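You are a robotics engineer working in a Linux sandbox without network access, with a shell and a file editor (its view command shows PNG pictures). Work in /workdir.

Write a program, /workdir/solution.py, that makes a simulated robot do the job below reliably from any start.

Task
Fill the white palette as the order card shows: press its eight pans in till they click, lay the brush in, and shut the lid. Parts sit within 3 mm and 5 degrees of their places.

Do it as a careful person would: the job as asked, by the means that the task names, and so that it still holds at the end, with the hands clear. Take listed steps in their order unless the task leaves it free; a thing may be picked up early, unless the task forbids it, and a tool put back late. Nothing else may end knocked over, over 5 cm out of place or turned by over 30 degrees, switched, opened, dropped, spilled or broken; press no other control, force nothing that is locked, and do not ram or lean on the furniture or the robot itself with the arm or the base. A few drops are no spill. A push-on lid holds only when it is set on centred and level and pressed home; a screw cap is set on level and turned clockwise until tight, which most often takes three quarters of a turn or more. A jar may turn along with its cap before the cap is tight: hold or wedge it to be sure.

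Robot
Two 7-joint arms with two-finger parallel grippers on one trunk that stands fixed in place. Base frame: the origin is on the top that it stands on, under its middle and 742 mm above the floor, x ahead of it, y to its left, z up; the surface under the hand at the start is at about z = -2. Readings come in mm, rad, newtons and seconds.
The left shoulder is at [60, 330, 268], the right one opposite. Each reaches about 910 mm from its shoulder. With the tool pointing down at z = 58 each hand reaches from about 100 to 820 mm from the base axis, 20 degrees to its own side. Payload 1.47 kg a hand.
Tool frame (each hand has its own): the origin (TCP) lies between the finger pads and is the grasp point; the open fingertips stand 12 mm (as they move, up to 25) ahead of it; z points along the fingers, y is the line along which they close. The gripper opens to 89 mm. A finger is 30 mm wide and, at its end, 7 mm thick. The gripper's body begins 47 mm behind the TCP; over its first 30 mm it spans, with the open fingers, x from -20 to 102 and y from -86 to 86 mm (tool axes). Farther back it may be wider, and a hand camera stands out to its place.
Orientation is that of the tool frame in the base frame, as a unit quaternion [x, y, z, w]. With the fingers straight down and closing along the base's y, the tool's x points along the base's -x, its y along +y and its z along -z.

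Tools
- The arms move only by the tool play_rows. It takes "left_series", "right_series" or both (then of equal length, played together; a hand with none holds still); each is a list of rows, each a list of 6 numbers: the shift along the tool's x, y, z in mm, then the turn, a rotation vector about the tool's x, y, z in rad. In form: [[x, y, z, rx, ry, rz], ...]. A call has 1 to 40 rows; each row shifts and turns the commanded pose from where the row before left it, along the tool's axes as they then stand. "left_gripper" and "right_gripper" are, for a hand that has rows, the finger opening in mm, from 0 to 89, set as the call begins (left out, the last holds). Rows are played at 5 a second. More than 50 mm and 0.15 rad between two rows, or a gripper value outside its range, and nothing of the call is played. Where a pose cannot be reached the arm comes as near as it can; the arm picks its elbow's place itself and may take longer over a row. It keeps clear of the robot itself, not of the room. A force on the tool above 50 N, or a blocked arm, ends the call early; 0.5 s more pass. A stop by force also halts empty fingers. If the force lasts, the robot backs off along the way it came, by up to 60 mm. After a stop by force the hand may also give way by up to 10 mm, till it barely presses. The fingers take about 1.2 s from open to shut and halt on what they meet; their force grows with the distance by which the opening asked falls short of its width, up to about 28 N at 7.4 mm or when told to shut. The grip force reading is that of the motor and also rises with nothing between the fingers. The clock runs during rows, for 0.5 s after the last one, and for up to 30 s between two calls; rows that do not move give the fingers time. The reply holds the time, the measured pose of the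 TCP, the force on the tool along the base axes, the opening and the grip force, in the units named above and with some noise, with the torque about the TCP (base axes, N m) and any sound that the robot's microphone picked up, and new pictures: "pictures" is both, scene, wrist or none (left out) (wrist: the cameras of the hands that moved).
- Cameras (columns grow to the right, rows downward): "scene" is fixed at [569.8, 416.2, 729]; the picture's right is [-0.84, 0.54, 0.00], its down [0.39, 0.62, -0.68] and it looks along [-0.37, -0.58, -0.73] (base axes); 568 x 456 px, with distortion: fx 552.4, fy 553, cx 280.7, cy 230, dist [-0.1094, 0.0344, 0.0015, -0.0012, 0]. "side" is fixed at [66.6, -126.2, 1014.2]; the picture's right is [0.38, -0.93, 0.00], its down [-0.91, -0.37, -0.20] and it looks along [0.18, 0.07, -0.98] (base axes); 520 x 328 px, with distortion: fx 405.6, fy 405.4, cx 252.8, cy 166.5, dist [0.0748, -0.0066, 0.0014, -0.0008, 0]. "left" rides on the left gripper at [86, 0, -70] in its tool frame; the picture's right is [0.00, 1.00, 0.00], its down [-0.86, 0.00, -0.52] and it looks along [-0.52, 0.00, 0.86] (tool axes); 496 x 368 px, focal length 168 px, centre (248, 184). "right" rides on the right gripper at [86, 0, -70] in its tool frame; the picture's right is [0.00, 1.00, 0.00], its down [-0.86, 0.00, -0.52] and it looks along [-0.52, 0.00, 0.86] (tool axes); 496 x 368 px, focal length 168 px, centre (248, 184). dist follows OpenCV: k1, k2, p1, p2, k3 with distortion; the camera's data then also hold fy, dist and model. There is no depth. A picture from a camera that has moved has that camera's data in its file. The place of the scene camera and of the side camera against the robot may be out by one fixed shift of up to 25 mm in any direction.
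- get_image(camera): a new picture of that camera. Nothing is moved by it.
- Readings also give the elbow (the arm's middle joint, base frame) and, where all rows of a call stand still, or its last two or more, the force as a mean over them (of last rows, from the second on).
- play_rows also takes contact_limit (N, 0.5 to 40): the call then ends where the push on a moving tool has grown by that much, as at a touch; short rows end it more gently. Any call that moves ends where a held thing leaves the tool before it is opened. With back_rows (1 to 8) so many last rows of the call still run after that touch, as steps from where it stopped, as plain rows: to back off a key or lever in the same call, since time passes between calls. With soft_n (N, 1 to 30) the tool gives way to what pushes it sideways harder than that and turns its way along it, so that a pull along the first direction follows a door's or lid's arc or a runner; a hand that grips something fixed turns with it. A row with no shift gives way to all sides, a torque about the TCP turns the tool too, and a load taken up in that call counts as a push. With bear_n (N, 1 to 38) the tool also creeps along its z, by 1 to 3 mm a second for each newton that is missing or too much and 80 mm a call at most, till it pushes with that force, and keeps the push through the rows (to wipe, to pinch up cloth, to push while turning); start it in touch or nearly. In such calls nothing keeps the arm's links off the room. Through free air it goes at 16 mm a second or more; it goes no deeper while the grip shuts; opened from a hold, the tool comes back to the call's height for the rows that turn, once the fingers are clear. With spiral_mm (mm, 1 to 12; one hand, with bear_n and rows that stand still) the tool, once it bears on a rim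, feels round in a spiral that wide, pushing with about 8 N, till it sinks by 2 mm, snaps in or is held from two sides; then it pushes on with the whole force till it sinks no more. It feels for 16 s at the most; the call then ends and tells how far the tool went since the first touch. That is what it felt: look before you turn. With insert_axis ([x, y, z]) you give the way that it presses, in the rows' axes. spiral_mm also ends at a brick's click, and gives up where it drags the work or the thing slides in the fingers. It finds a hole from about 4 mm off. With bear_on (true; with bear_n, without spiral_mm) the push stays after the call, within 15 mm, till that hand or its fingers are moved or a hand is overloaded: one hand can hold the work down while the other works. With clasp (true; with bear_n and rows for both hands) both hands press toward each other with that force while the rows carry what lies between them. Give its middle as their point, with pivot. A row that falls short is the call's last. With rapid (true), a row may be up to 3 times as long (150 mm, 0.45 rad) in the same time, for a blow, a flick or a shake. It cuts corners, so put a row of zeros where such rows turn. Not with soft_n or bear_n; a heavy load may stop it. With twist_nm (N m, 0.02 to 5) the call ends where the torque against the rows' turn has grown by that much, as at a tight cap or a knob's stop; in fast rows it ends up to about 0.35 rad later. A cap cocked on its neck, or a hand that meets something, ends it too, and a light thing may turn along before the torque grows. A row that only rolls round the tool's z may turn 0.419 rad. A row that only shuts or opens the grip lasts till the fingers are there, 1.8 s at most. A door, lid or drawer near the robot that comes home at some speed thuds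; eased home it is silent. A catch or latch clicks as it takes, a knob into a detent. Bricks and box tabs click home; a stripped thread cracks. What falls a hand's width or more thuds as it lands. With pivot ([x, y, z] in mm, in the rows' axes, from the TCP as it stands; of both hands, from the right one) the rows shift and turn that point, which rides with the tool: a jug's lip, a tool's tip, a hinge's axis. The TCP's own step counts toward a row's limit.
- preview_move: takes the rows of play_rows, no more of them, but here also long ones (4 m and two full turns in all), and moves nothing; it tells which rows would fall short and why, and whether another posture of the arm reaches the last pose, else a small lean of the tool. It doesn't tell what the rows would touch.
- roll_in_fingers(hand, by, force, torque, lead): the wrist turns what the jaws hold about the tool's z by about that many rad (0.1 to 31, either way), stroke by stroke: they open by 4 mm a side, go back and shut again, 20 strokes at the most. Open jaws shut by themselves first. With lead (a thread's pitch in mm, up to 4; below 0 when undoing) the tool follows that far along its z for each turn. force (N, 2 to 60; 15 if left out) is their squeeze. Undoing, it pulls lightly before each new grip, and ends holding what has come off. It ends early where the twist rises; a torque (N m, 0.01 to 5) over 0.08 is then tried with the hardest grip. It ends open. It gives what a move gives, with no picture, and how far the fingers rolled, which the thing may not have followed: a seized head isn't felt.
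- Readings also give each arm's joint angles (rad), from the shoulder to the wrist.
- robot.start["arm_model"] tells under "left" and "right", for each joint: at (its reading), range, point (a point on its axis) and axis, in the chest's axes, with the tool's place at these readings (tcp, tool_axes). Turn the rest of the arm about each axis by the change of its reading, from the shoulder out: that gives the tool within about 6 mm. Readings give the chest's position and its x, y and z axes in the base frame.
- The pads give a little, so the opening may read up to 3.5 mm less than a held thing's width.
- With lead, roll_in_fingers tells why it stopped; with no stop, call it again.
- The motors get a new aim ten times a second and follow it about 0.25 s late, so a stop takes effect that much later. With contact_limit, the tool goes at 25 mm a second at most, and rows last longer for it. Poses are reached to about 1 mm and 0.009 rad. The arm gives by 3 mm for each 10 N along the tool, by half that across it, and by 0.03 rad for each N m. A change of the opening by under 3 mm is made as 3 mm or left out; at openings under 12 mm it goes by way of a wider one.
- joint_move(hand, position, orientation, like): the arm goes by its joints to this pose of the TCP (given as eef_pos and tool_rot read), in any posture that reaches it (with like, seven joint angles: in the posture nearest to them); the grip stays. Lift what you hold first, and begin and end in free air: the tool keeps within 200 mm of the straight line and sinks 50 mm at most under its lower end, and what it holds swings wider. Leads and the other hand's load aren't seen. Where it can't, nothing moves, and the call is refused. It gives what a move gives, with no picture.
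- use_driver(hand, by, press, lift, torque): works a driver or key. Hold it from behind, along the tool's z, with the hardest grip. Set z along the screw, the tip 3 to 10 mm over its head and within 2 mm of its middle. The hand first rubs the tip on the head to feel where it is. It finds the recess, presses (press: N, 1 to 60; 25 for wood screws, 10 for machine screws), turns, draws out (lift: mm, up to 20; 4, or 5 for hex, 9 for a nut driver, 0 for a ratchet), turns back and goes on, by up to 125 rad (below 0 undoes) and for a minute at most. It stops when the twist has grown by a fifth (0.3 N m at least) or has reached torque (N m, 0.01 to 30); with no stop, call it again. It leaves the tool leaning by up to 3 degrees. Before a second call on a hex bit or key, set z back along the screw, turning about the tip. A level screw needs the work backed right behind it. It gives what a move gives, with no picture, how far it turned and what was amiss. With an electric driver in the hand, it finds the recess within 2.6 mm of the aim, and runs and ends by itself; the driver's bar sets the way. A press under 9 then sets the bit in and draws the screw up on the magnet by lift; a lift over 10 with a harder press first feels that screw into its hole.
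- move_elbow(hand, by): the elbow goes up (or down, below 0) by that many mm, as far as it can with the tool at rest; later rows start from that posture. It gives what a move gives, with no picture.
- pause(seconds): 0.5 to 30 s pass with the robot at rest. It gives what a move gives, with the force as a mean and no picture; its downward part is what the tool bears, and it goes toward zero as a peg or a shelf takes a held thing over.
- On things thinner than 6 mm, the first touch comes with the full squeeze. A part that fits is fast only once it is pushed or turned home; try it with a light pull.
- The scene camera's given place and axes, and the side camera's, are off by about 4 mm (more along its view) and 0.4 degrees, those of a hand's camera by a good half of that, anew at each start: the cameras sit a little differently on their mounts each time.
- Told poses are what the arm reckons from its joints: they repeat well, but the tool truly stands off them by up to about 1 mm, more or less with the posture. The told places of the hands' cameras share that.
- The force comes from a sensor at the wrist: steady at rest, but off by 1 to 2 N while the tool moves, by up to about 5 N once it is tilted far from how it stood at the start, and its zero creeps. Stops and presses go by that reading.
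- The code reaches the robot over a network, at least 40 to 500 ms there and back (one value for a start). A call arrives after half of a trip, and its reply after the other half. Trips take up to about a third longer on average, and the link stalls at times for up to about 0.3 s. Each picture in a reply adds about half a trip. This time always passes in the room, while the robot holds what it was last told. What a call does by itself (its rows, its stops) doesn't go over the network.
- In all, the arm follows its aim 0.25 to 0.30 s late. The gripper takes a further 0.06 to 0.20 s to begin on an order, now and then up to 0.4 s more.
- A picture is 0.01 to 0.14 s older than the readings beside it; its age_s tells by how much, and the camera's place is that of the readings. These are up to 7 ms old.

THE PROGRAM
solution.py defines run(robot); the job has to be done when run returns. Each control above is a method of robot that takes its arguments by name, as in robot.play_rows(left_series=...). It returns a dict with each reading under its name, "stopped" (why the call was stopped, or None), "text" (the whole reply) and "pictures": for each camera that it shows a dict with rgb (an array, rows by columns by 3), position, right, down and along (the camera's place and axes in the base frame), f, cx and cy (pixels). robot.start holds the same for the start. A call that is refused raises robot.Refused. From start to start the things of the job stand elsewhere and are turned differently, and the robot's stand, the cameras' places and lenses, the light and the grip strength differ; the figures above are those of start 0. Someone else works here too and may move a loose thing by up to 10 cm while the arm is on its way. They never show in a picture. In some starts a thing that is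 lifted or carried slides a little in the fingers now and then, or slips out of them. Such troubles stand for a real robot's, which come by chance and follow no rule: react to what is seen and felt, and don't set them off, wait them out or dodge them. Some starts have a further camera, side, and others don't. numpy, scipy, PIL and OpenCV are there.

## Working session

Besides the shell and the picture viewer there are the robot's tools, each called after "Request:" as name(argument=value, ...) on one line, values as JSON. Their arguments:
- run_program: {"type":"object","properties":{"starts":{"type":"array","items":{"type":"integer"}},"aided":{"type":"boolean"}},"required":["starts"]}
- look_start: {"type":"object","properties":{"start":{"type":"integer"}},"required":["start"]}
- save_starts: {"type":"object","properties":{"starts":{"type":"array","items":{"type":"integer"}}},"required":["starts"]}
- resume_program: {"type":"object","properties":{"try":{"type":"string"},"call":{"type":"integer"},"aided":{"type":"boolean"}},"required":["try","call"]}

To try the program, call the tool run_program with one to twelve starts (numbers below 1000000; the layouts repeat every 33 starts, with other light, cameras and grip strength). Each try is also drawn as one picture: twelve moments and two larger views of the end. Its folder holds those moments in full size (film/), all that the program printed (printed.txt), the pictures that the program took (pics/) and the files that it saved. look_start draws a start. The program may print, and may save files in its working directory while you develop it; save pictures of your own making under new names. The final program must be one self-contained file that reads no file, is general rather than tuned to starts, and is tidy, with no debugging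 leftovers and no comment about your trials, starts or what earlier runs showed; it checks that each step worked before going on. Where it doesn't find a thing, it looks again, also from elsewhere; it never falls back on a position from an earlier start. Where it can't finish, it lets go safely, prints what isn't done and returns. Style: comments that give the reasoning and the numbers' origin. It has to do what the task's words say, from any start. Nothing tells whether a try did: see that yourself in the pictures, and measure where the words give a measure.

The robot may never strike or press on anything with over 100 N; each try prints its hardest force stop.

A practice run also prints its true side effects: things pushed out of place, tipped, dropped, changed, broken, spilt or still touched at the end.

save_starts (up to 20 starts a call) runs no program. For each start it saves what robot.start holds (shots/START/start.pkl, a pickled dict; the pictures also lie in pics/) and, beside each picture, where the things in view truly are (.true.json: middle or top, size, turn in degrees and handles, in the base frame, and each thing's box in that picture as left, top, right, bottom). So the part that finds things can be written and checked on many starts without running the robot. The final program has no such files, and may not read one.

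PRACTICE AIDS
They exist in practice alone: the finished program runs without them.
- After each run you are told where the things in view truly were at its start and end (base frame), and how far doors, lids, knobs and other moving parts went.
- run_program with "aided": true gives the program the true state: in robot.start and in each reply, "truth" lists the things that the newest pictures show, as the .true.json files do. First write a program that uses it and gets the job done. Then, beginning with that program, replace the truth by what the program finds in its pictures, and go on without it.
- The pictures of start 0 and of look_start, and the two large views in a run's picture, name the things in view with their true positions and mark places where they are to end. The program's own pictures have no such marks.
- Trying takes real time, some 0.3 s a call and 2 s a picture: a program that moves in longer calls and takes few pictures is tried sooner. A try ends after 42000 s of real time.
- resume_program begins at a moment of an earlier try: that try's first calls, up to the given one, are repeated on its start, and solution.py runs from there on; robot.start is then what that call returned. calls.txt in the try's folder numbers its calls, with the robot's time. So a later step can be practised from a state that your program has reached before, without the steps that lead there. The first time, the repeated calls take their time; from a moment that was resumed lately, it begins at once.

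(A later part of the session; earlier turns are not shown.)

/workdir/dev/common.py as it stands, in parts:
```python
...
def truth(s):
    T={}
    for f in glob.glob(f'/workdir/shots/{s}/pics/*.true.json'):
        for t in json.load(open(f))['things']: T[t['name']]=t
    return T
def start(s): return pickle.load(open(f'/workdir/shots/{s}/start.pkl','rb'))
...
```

View /workdir/tmp/a.png

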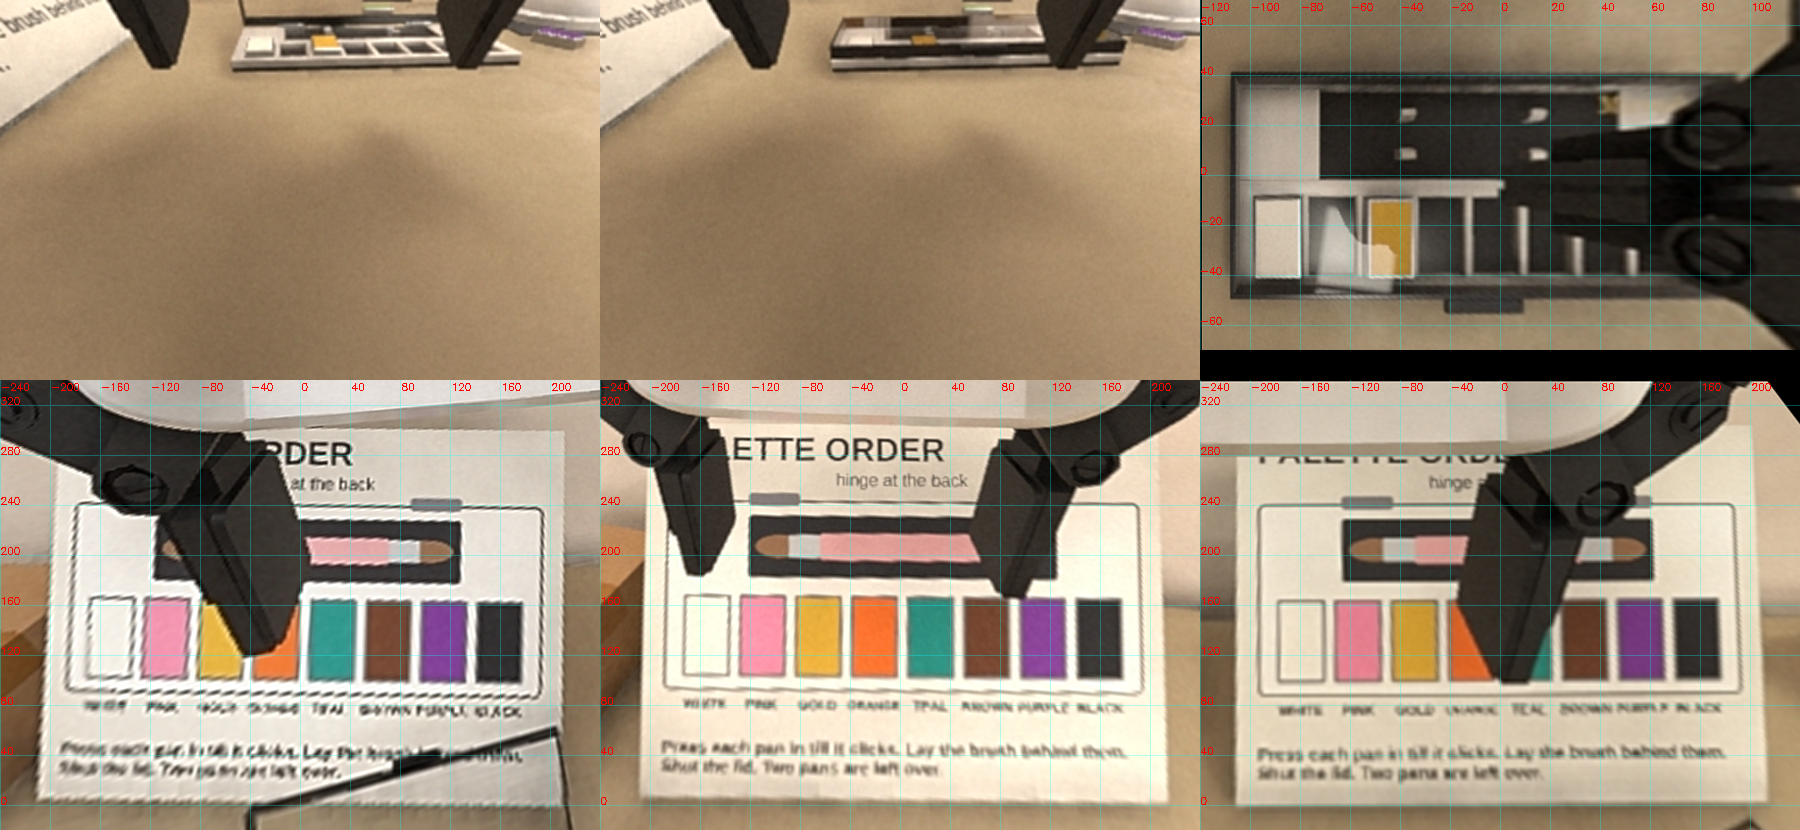

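```bash
cd /workdir && ls && cat dev/common.py && cat dev/xbase.py && cat dev/xkin.py
```

```text
dev
pics
runs
shots
solution.py
start0
tmp
import json,glob,pickle,numpy as np,cv2
def truth(s):
    T={}
    for f in glob.glob(f'/workdir/shots/{s}/pics/*.true.json'):
        for t in json.load(open(f))['things']: T[t['name']]=t
    return T
def start(s): return pickle.load(open(f'/workdir/shots/{s}/start.pkl','rb'))
def save(p,rgb): cv2.imwrite(p,np.ascontiguousarray(rgb[...,::-1]) if rgb.ndim==3 else rgb)
def tile(ims,n):
    h=max(i.shape[0] for i in ims); w=max(i.shape[1] for i in ims)
    r=(len(ims)+n-1)//n
    o=np.zeros((r*h,n*w,3),np.uint8)
    for k,i in enumerate(ims):
        if i.ndim==2: i=np.dstack([i]*3)
        o[k//n*h:k//n*h+i.shape[0],k%n*w:k%n*w+i.shape[1]]=i
    return o
def proj(p,X):
    d=np.asarray(X,float)-p['position']; z=d@p['along']; x=d@p['right']/z; y=d@p['down']/z
    if 'dist' in p:
        k1,k2,p1,p2,k3=p['dist']; r=x*x+y*y; g=1+k1*r+k2*r*r
        x,y=x*g+2*p1*x*y+p2*(r+2*x*x),y*g+p1*(r+2*y*y)+2*p2*x*y
    return np.stack([p['f']*x+p['cx'],p.get('fy',p['f'])*y+p['cy']],-1)-.5
def rectify(p,o,u,v,ur,vr,k=4,grid=10):
    U,V=np.meshgrid(np.arange(ur[0],ur[1],1/k),np.arange(vr[1],vr[0],-1/k))
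    px=proj(p,np.array(o)+U[...,None]*np.array(u)+V[...,None]*np.array(v)).astype(np.float32)
    im=cv2.remap(p['rgb'],px[...,0],px[...,1],cv2.INTER_CUBIC)
    if grid:
        ov=im.copy()
        for a in range(int(np.ceil(ur[0]/grid))*grid,int(ur[1]),grid):
            x=int((a-ur[0])*k); cv2.line(ov,(x,0),(x,im.shape[0]),(0,255,255),1); cv2.putText(im,str(a),(x+1,10),0,.33,(255,0,0),1);cv2.putText(ov,str(a),(x+1,10),0,.33,(255,0,0),1)
        for a in range(int(np.ceil(vr[0]/grid))*grid,int(vr[1]),grid):
            y=int((vr[1]-a)*k); cv2.line(ov,(0,y),(im.shape[1],y),(0,255,255),1); cv2.putText(im,str(a),(0,y-1),0,.33,(255,0,0),1);cv2.putText(ov,str(a),(0,y-1),0,.33,(255,0,0),1)
        im=cv2.addWeighted(im,.7,ov,.3,0)
    return im
import numpy as np, cv2, pickle, time, os
from scipy.spatial.transform import Rotation as Rot
def down(yaw):
    # tool x points along heading yaw
    c,s=np.cos(yaw),np.sin(yaw)
    return np.array([[c,s,0],[s,-c,0],[0,0,-1.]])
class X:
    def __init__(s,robot):
        s.r=robot; s.last=robot.start; s.T={}; s.n=0; s.shots=[]; s.upd(robot.start)
    def upd(s,r):
        if 'left_eef_pos' in r: s.last=r
        t=r.get('truth')
        if t:
            if isinstance(t,dict): t=t.get('things',[])
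            for x in t: s.T[x['name']]=x
        return r
    def pose(s,h): return np.array(s.last[h+'_eef_pos']),Rot.from_quat(s.last[h+'_tool_rot']).as_matrix()
    def rows(s,h,p,R,step=45,rstep=.14):
        p0,R0=s.pose(h)
        if R is None: R=R0
        p=np.array(p,float); rv=Rot.from_matrix(R0.T@R).as_rotvec()
        n=int(max(1,np.ceil(np.linalg.norm(p-p0)/step),np.ceil(np.linalg.norm(rv)/rstep)))
        return [[*map(float,(R0@Rot.from_rotvec(rv*i/n).as_matrix()).T@(p-p0)/n),*map(float,rv/n)] for i in range(n)]
    def go(s,h,p,R=None,g=None,step=45,still=0,show=True,**k):
        rows=s.rows(h,p,R,step)+[[0]*6]*still
        if g is not None: k[h+'_gripper']=g
        for i in range(0,len(rows),40):
            r=s.upd(s.r.play_rows(**{h+'_series':rows[i:i+40]},**k))
            if r['stopped']: break
        if show: s.show(h,r,'go %s'%np.round(p,1))
        return r
    def play(s,h,rows,g=None,tag='',**k):
        if g is not None: k[h+'_gripper']=g
        r=s.upd(s.r.play_rows(**{h+'_series':rows},**k)); s.show(h,r,tag); return r
    def show(s,h,r,tag):
        known=('time','left joints','right joints','left_','right_','chest','truth')
        extra=[l for l in r['text'].split('\n') if not l.startswith(known)]
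        print(tag,'t',r['time'],r[h+'_eef_pos'],'F',r[h+'_ft_force'],'w',r[h+'_gripper_width'],r[h+'_grip_force'],[e[:260] if not e.startswith('stopped') else e[:75] for e in extra])
    def pic(s,c):
        r=s.upd(s.r.get_image(camera=c)); p=dict(r['pictures'][c]); p['cam']=c
        p['state']={k:v for k,v in s.last.items() if k.startswith(('left_','right_'))}; p['truth']=dict(s.T)
        s.shots.append(p); return r
    def dump(s): pickle.dump(s.shots,open('shots.pkl','wb'))
SH={'left':np.array([60.,330,268]),'right':np.array([60.,-330,268])}
SG={'left':np.array([-1,1,-1,1,-1,1,-1.]),'right':np.ones(7)}
LO=np.array([-3.054,-2.024,-3.054,-.052,-3.054,-1.658,-3.054]);HI=np.array([3.054,2.059,3.054,3.159,3.054,3.106,3.054])
OFF=np.array([[0,0,0],[0,0,0],[0,0,293],[52.5,0,0],[-77.5,0,342.5],[0,0,0],[-76,0,97.]]);TL=149.8
def rot(ax,a):
    a=np.asarray(a,float);R=np.zeros(a.shape+(3,3));i,j=(ax+1)%3,(ax+2)%3
    R[...,ax,ax]=1;R[...,i,i]=R[...,j,j]=np.cos(a);R[...,j,i]=np.sin(a);R[...,i,j]=-np.sin(a);return R
def fk(h,q):
    q=np.asarray(q)*SG[h];R=np.broadcast_to(np.eye(3),q.shape[:-1]+(3,3));p=SH[h];out=[]
    for i in range(7):
        p=p+R@OFF[i];R=R@rot(1 if i%2 else 2,q[...,i]);out.append((p,R))
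    out.append((p+R[...,2]*TL,R*[-1,-1,1]));return out
def iks(h,p,R,n=720):
    q7=np.linspace(-3.05,3.05,n);R6=(R*[-1,-1,1])@rot(2,-q7)
    W=p-R[:,2]*TL-R6@OFF[6]-SH[h];d=np.linalg.norm(W,axis=1)
    a,b=np.hypot(293,52.5),np.hypot(342.5,77.5);c=(d*d-a*a-b*b)/(2*a*b)
    ok=abs(c)<1;q4=np.arccos(np.clip(c,-1,1))+np.arctan2(52.5,293)+np.arctan2(77.5,342.5)
    R4=rot(1,q4);w=(OFF[2]+OFF[3]+R4@OFF[4])/d[:,None]
    L=np.stack([w,np.broadcast_to([0,1.,0],w.shape),np.cross(w,[0,1.,0])],-1)
    f=np.einsum('nji,nj->ni',L,R4[...,2]);e1=W/d[:,None];y6=R6[...,1]
    k=(y6*e1).sum(1);m=y6-k[:,None]*e1;mn=np.linalg.norm(m,axis=1)+1e-9;m/=mn[:,None]
    cs=-f[:,0]*k/(f[:,2]*mn);ok&=abs(cs)<1;out=[]
    for sg in(1,-1):
        e3=cs[:,None]*m+sg*np.sqrt(np.clip(1-cs*cs,0,1))[:,None]*np.cross(e1,m)
        R3=np.stack([e1,np.cross(e3,e1),e3],-1)@L.transpose(0,2,1)
        M=(R3@R4).transpose(0,2,1)@R6
        q5=np.arctan2(-M[:,0,1],M[:,1,1]);q6=np.arctan2(-M[:,2,0],M[:,2,2])
        for s2 in(1,-1):
            q=np.stack([np.arctan2(s2*R3[:,1,2],s2*R3[:,0,2]),s2*np.arccos(np.clip(R3[:,2,2],-1,1)),np.arctan2(s2*R3[:,2,1],-s2*R3[:,2,0]),q4,q5,q6,q7],1)[ok]*SG[h]
            out.append(q[((q>LO+.05)&(q<HI-.05)).all(1)])
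    return np.concatenate(out)
def ik(h,p,R):
    q=iks(h,np.array(p,float),R)
    if not len(q): return None
    return q[np.argmin(q[:,2]**2+.5*q[:,4]**2)]
def jm(x,h,p,R):
    q=ik(h,p,R)
    try: r=x.upd(x.r.joint_move(hand=h,position=[*map(float,p)],orientation=Rot.from_matrix(R).as_quat().tolist(),like=q.tolist()))
    except Exception as e: print('refused',np.round(p),q,e); return None
    x.show(h,r,'jm %s'%np.round(p,1)); print('    want',q.round(2),'got',r[h+'_joint angles']); return r
```

```bash
cd /workdir && cat dev/maps.py && cat dev/ov.py && ls tmp | head -80 && ls runs && ls shots/0 shots/0/pics
```

```text
from common import *
COL=dict(white=(255,255,255),pink=(255,130,180),gold=(220,170,40),orange=(255,110,30),teal=(20,140,130),brown=(110,55,35),purple=(120,50,150),black=(0,0,0),blue=(40,70,200),green=(140,200,40))
def m(s):
    T=truth(s)
    if s+33<40: T={**truth(s+33),**T}
    k=.33;W,H=int(1440*k),int(800*k)
    im=np.full((H,W,3),(190,175,140),np.uint8)
    P=lambda x,y:(int((720-y)*k),int((700-x)*k))
    def rect(c,sz,yaw,col,th=-1):
        a=np.radians(yaw);u=np.array([np.cos(a),np.sin(a)]);v=np.array([-u[1],u[0]])
        pts=np.array([P(*(np.array(c[:2])+i*u*sz[0]/2+j*v*sz[1]/2)) for i,j in((1,1),(1,-1),(-1,-1),(-1,1))])
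        cv2.fillPoly(im,[pts],col) if th<0 else cv2.polylines(im,[pts],True,col,th)
    for y in(330,-330): cv2.circle(im,P(60,y),int(63*k),(240,240,240),-1); rect((60,y),(150,150),0,(60,60,60),1)
    cv2.circle(im,P(0,0),int(45*k),(60,60,60),-1)
    for n,t in T.items():
        if 'size' not in t: continue
        col=COL[n.split()[0]] if 'eyesh' in n else {'refill palette':(230,230,230),'double brush':(255,0,0),'brush stand':(70,70,70),'order card':(210,210,200)}.get(n,(170,110,60))
        rect(t['centre'],t['size'],t['yaw'],col)
    l=T['refill palette lid'];p=T['refill palette']
    rect((np.array(l['pivot'])+l['handles'][0])/2,(206,62),p['yaw'],(0,0,255),1)
    cv2.putText(im,str(s),(5,25),0,.9,(255,0,0),2); im[0]=0; im[:,0]=0
    return im
save('../tmp/m0.png',tile([m(s) for s in range(16)],4))
save('../tmp/m1.png',tile([m(s) for s in range(16,33)],4))
for s in range(40):
    T=truth(s)
    z=T['refill palette']['foot_top_z'][0]
    print(s,z,T['refill palette lid']['now'],[(n,t['tilt'],t['foot_top_z']) for n,t in T.items() if t.get('tilt') or ('foot_top_z' in t and abs(t['foot_top_z'][0]-z)>1)], sum('eyesh' in n for n in T))
from common import *
exec(open('xbase.py').read());exec(open('xkin.py').read())
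CAPS=[(0,(0,0,-268),(0,0,0),49),(1,(0,0,0),(0,76,0),48),(1,(0,82,0),(0,72,105),40),(1,(0,55,110),(0,0,110),45),(1,(0,0,110),(0,0,205),45),
(2,(0,0,-88),(52.5,0,0),45),(3,(0,0,0),(0,-72,0),44),(3,(0,-85,0),(-77.5,-80,100),34),(3,(-77.5,-65,100),(-77.5,0,100),42),(4,(0,0,-240),(0,0,-150),40),(4,(0,0,-150),(0,-62,-70),30),(4,(0,-62,-70),(0,-62,0),30),(4,(0,-52,0),(0,0,0),39),(5,(0,0,0),(-76,0,-5),40),(5,(-76,0,-5),(-76,0,97),40)]
ims=[]
for s,c in((12,'scene'),(15,'scene'),(18,'scene'),(8,'scene'),(29,'scene'),(11,'scene')):
    d=start(s);p=d['pictures'][c];k=.85
    # shift camera so truth boxes match
    T=[t for t in json.load(open(f'../shots/{s}/pics/000_{c}.true.json'))['things'] if 'eyesh' in t['name'] and 'box' in t]
    from scipy.optimize import least_squares
    P=np.array([t['centre'] for t in T]);B=np.array([t['box'] for t in T]);B=(B[:,:2]+B[:,2:])/2-.5
    p['position']=p['position']-least_squares(lambda e:(proj(p,P+e)-B).ravel(),[0,0,0]).x
    im=cv2.resize(p['rgb'],None,fx=k,fy=k)
    for h in SH:
        F=fk(h,d[h+'_joint angles']);m=np.zeros(im.shape[:2],np.uint8)
        for i,a,b,r in CAPS:
            for t in np.linspace(0,1,15):
                X=F[i][0]+F[i][1]@((np.array(a)*(1-t)+np.array(b)*t)*[1,1 if h=='right' else -1,1])
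                cv2.circle(m,tuple((proj(p,X)*k).astype(int)),int(r*p['f']*k/((X-p['position'])@p['along'])),1,-1)
        cv2.drawContours(im,cv2.findContours(m,cv2.RETR_LIST,cv2.CHAIN_APPROX_NONE)[0],-1,(255,0,0) if h=='right' else (0,0,255),1)
    ims.append(im)
save('../tmp/a.png',tile(ims,3))
a.png
b.png
g0.png
g1.png
g2.png
m0.png
m1.png
s0.png
s1.png
s10.png
s11.png
s12.png
s13.png
s14.png
s15.png
s16.png
s17.png
s18.png
s19.png
s2.png
s20.png
s21.png
s22.png
s23.png
s24.png
s25.png
s26.png
s27.png
s28.png
s29.png
s3.png
s30.png
s31.png
s32.png
s33.png
s34.png
s35.png
s36.png
s37.png
s38.png
s39.png
s4.png
s5.png
s6.png
s7.png
s8.png
s9.png
summary.txt
t.py
003_start0
004_start0
005_start0
006_start0
007_start0
008_start0
shots/0:
pics
start.pkl

shots/0/pics:
000_left.json
000_left.png
000_left.true.json
000_right.json
000_right.png
000_right.true.json
000_scene.json
000_scene.png
000_scene.true.json
000_side.json
000_side.png
000_side.true.json
```

View /workdir/start0/pics/000_scene.png

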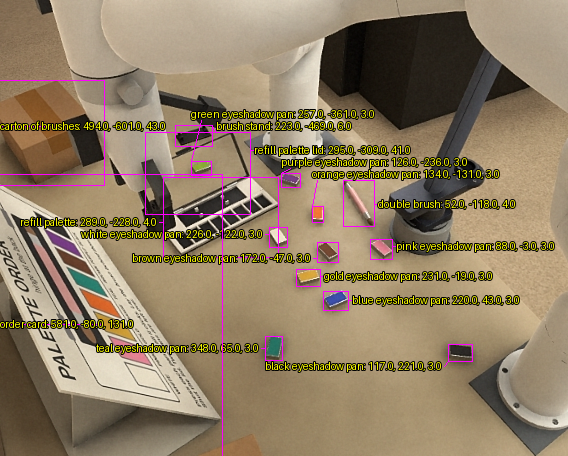

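View /workdir/tmp/m0.png

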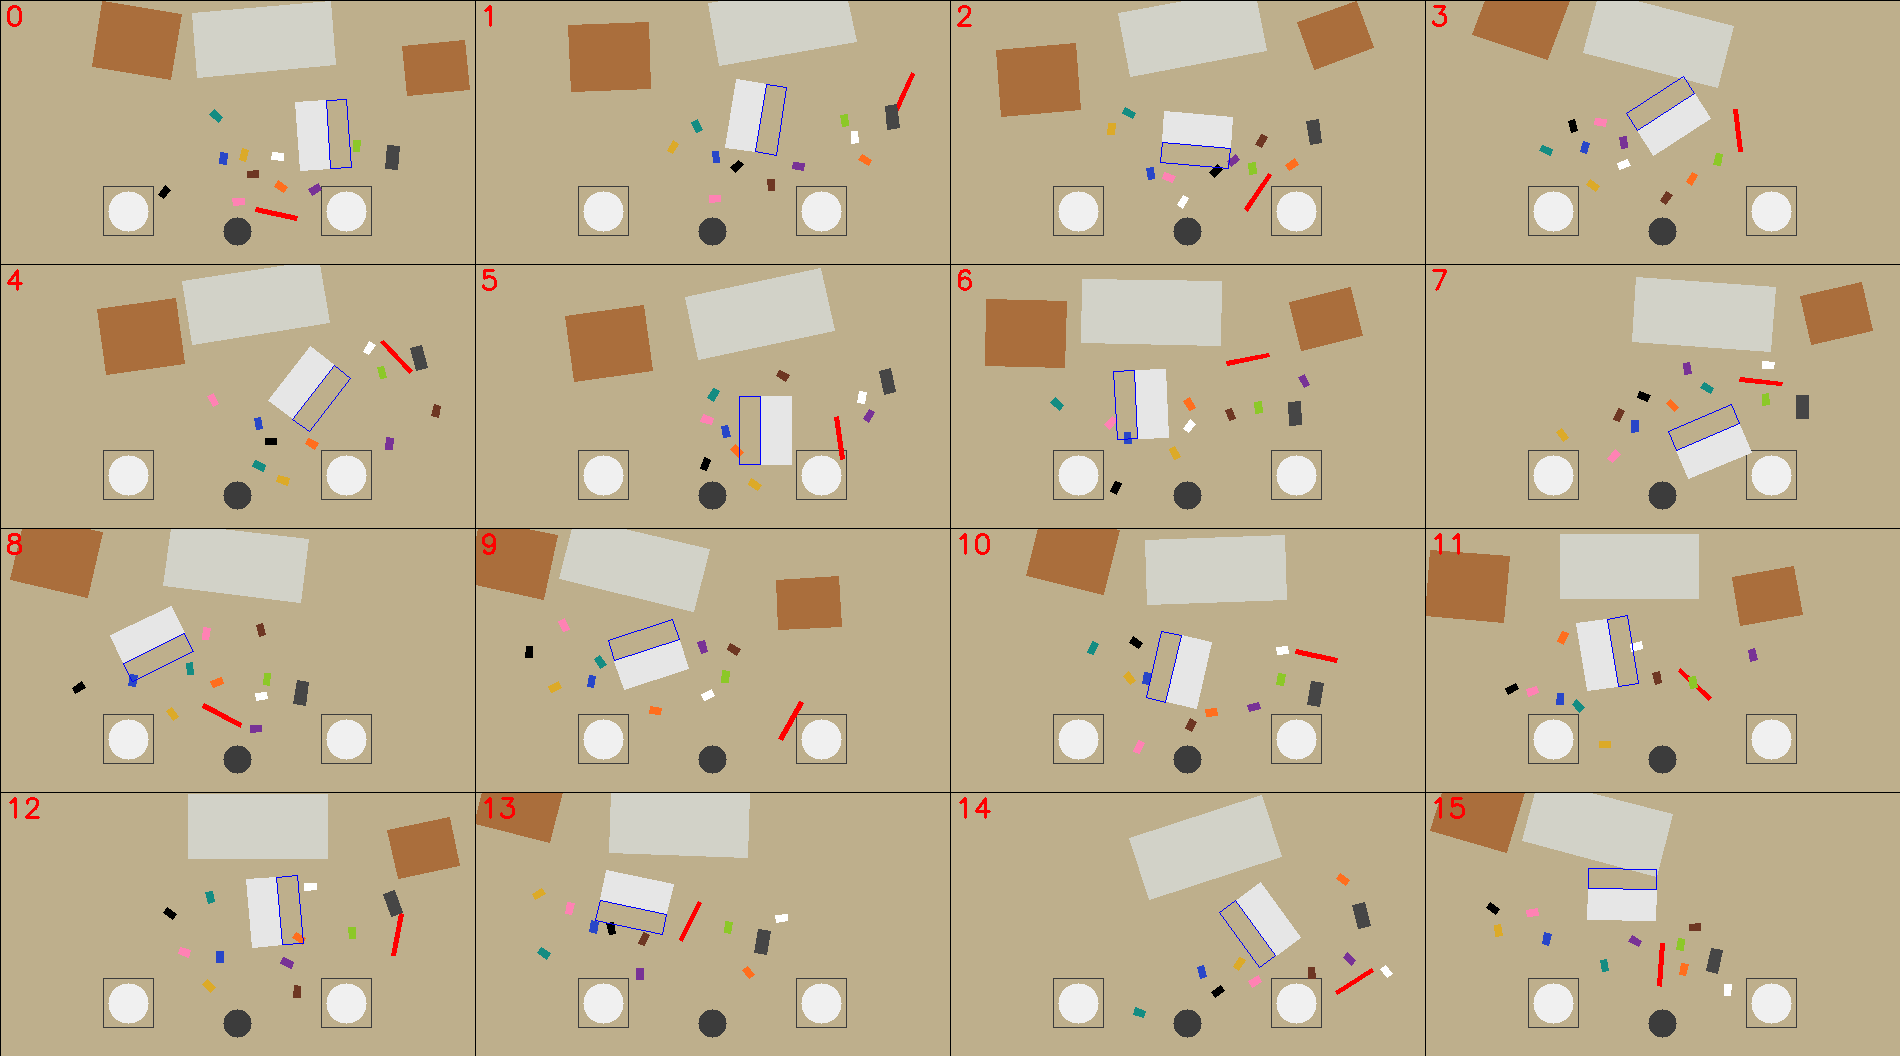

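View /workdir/tmp/m1.png

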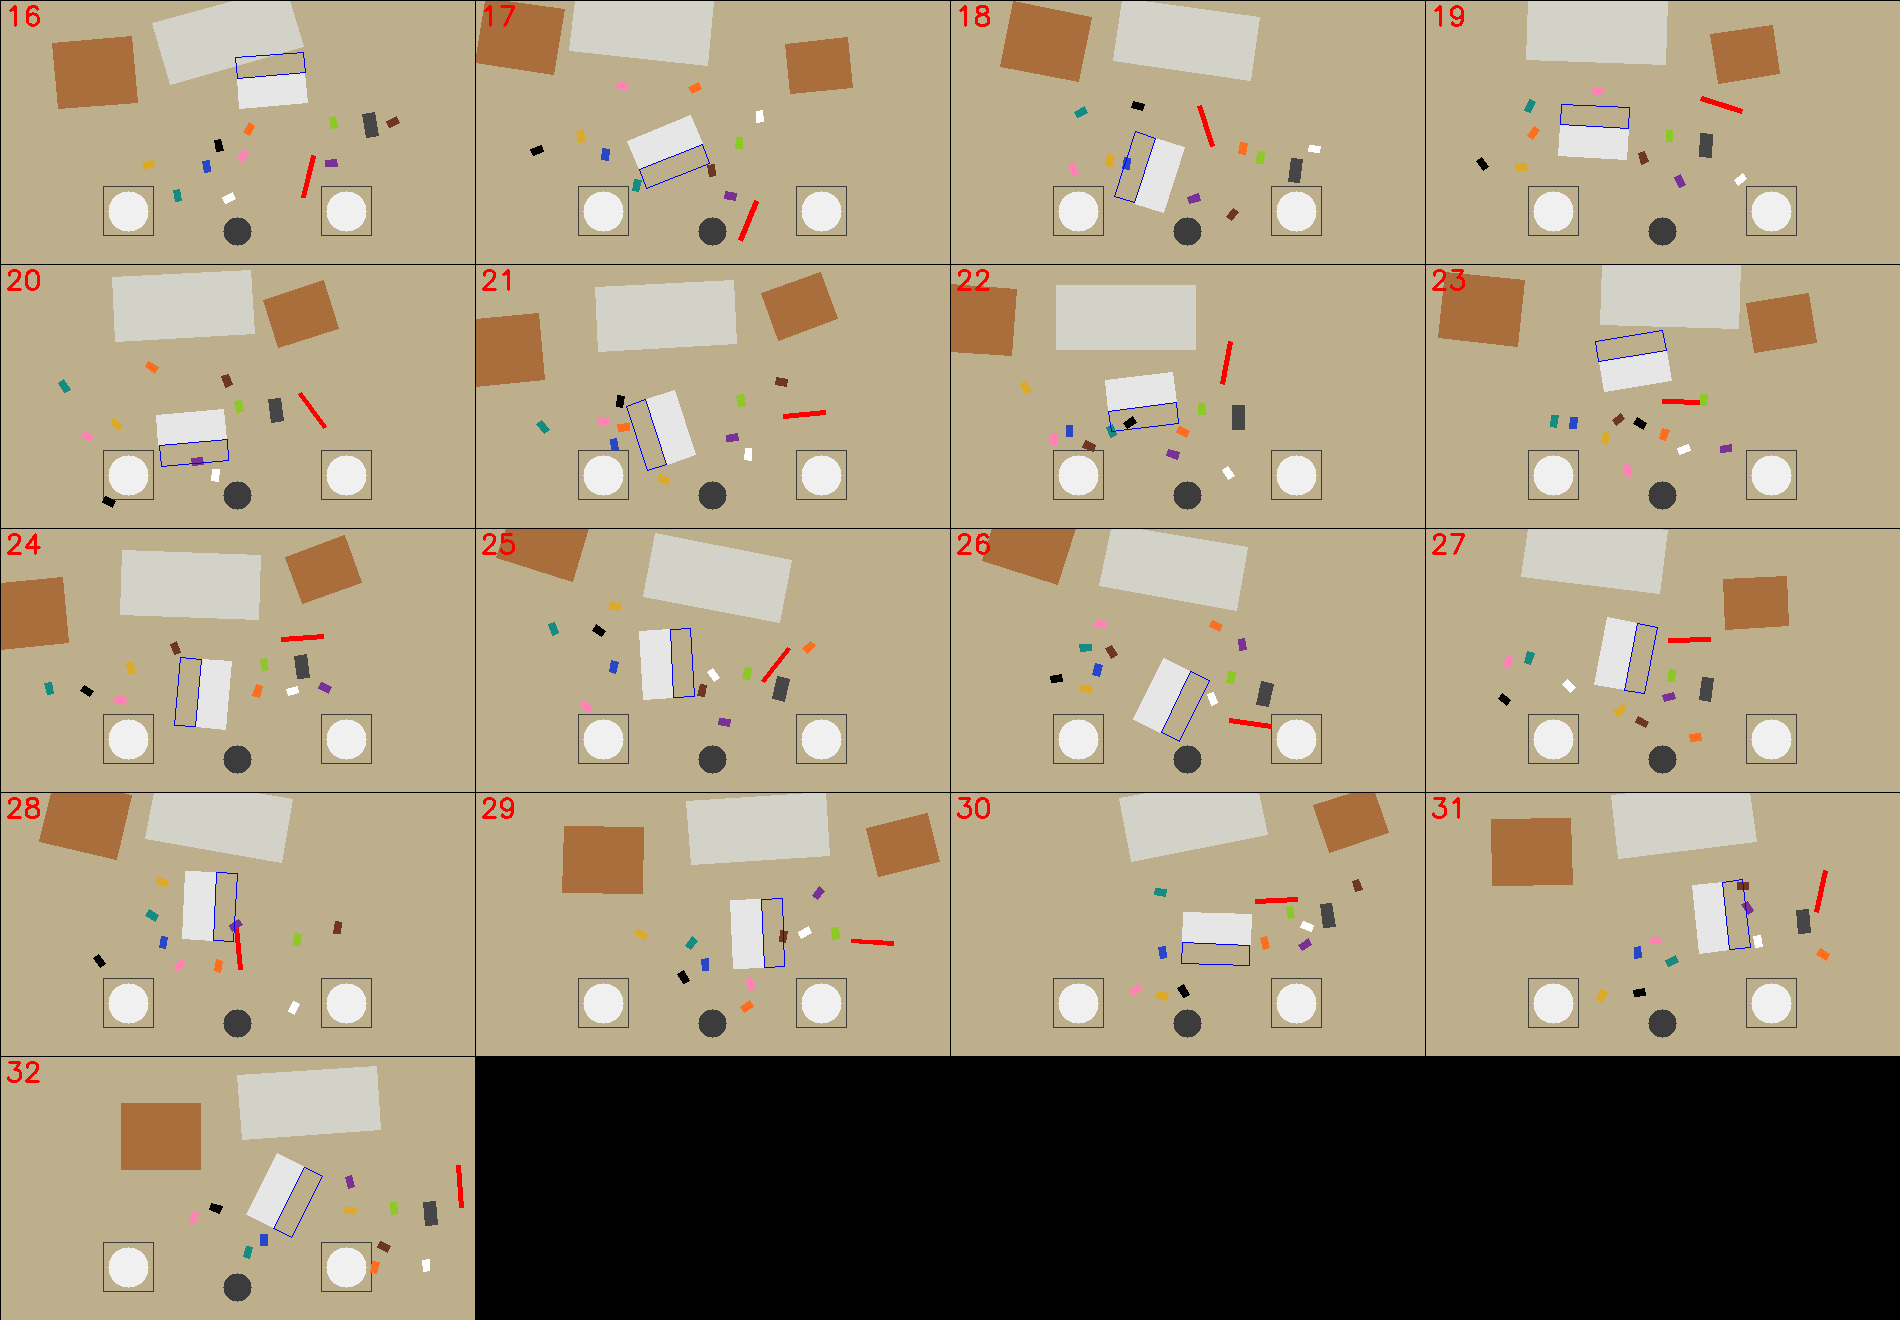

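```bash
cd /workdir/dev && cat > /tmp/a.py <<'E'
import sys; sys.path.insert(0,'/workdir/dev')
from common import *
from scipy.spatial.transform import Rotation as Rot
np.set_printoptions(precision=2,suppress=True,linewidth=200)
for s in range(0,40,3):
    d=start(s)
    o=[]
    for h in('left','right'):
        p=d['pictures'][h];R=Rot.from_quat(d[h+'_tool_rot']).as_matrix()
        o+=[(R.T@(np.array(p['position'])-d[h+'_eef_pos'])).round(0),R.T@p['along'],p['f'],np.round(d[h+'_eef_pos'])]
    print(s,*o,p['rgb'].shape)
print(d.keys()); print({k:v for k,v in p.items() if k!='rgb'}); print(d['arm_model']['right'])
for s in range(33):
    T=truth(s)
    if 'carton of blotters' in T: t=T['carton of blotters'];print(s,t['centre'],t['size'],end='; ')
E
python3 /tmp/a.py
```

```text
0 [ 87.  -0. -71.] [-0.52  0.    0.86] 167.5 [462. -32. 293.] [ 86.  -0. -70.] [-0.52  0.    0.86] 167.5 [ 390. -531.  236.] (368, 496, 3)
3 [ 87.  -0. -71.] [-0.52 -0.    0.86] 167.5 [444. 462. 231.] [ 87.  -0. -70.] [-0.52 -0.    0.85] 167.5 [388.  52. 313.] (368, 496, 3)
6 [ 86.  -0. -71.] [-0.52  0.    0.86] 167.5 [445. 363. 312.] [ 86.  -0. -70.] [-0.52  0.    0.86] 167.5 [ 374. -117.  326.] (368, 496, 3)
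9 [ 87.   0. -71.] [-0.52  0.    0.86] 167.5 [416. 488. 288.] [ 86.  -0. -70.] [-0.52 -0.    0.86] 167.5 [461.  39. 261.] (368, 496, 3)
12 [ 86.  -0. -71.] [-0.52 -0.    0.86] 167.5 [379.  97. 295.] [ 87.  -0. -70.] [-0.52 -0.    0.86] 167.5 [ 392. -329.  305.] (368, 496, 3)
15 [ 86.  -0. -71.] [-0.52  0.    0.86] 167.5 [389. 510. 307.] [ 86.  -0. -70.] [-0.52 -0.    0.86] 167.5 [386.  68. 334.] (368, 496, 3)
18 [ 86.  -0. -71.] [-0.52  0.    0.86] 167.5 [432. 314. 259.] [ 87.  -0. -70.] [-0.52  0.    0.86] 167.5 [383. -82. 308.] (368, 496, 3)
21 [ 86.   0. -71.] [-0.52 -0.    0.86] 167.5 [340. 460. 343.] [ 86.   0. -70.] [-0.52 -0.    0.86] 167.5 [462.  13. 282.] (368, 496, 3)
24 [ 87.  -0. -71.] [-0.52 -0.    0.86] 167.5 [210. 701. 278.] [ 86.  -0. -70.] [-0.52 -0.    0.86] 167.5 [462.  30. 242.] (368, 496, 3)
27 [ 86.  -0. -71.] [-0.52  0.    0.86] 167.5 [ 68. 731. 321.] [ 86.  -0. -70.] [-0.52  0.    0.86] 167.5 [462.  23. 304.] (368, 496, 3)
30 [ 86.  -0. -71.] [-0.52 -0.    0.86] 167.5 [389. -42. 307.] [ 87.  -0. -70.] [-0.52 -0.    0.86] 167.5 [ 415. -488.  313.] (368, 496, 3)
33 [ 87.  -0. -71.] [-0.52 -0.    0.86] 167.5 [528.  15. 294.] [ 87.  -0. -70.] [-0.52  0.    0.86] 167.5 [ 380. -546.  337.] (368, 496, 3)
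36 [ 86.  -0. -71.] [-0.52  0.    0.86] 167.5 [418. 519. 252.] [ 87.   0. -70.] [-0.52 -0.    0.86] 167.5 [462.  18. 306.] (368, 496, 3)
39 [ 87.  -0. -71.] [-0.52  0.    0.86] 167.5 [373. 275. 325.] [ 87.  -0. -70.] [-0.52  0.    0.86] 167.5 [ 501. -115.  240.] (368, 496, 3)
dict_keys(['stopped', 'text', 'time', 'left_eef_pos', 'left_tool_rot', 'left_ft_force', 'left_wrist_torque', 'left_gripper_width', 'left_grip_force', 'left_joint angles', 'left_elbow', 'right_eef_pos', 'right_tool_rot', 'right_ft_force', 'right_wrist_torque', 'right_gripper_width', 'right_grip_force', 'right_joint angles', 'right_elbow', 'chest position', 'chest axes', 'pictures', 'arm_model'])
{'position': array([ 414.6, -115.1,  309.6]), 'right': array([0., 1., 0.]), 'down': array([ 0.86, -0.  ,  0.52]), 'along': array([ 0.52,  0.  , -0.86]), 'f': 167.5, 'cx': 248.0, 'cy': 184.0, 'age_s': 0.029}
{'at': [0.08814, 0.06807, 0.37594, 1.93225, -0.0274, 1.14616, -2.66634], 'range': [[-3.05433, 3.05433], [-2.02458, 2.05949], [-3.05433, 3.05433], [-0.05236, 3.15905], [-3.05433, 3.05433], [-1.65806, 3.10669], [-3.05433, 3.05433]], 'point': [[60.0, -330.0, 0.0], [60.0, -330.0, 0.0], [79.8, -328.2, 292.4], [126.7, -304.8, 289.0], [433.6, -149.4, 218.5], [433.6, -149.4, 218.5], [501.2, -114.7, 121.5]], 'axis': [[0.0, 0.0, 1.0], [-0.0881, 0.9961, 0.0], [0.0677, 0.006, 0.9977], [-0.4468, 0.8943, 0.025], [0.8104, 0.4165, -0.412], [-0.4571, 0.8894, 0.0], [0.0, -0.0001, -1.0]], 'slides': [False, False, False, False, False, False, False], 'tcp': [501.2, -114.7, -28.3], 'tool_axes': [[-1.0, 0.0005, 0.0], [0.0006, 1.0, -0.0001], [0.0, -0.0001, -1.0]]}
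```

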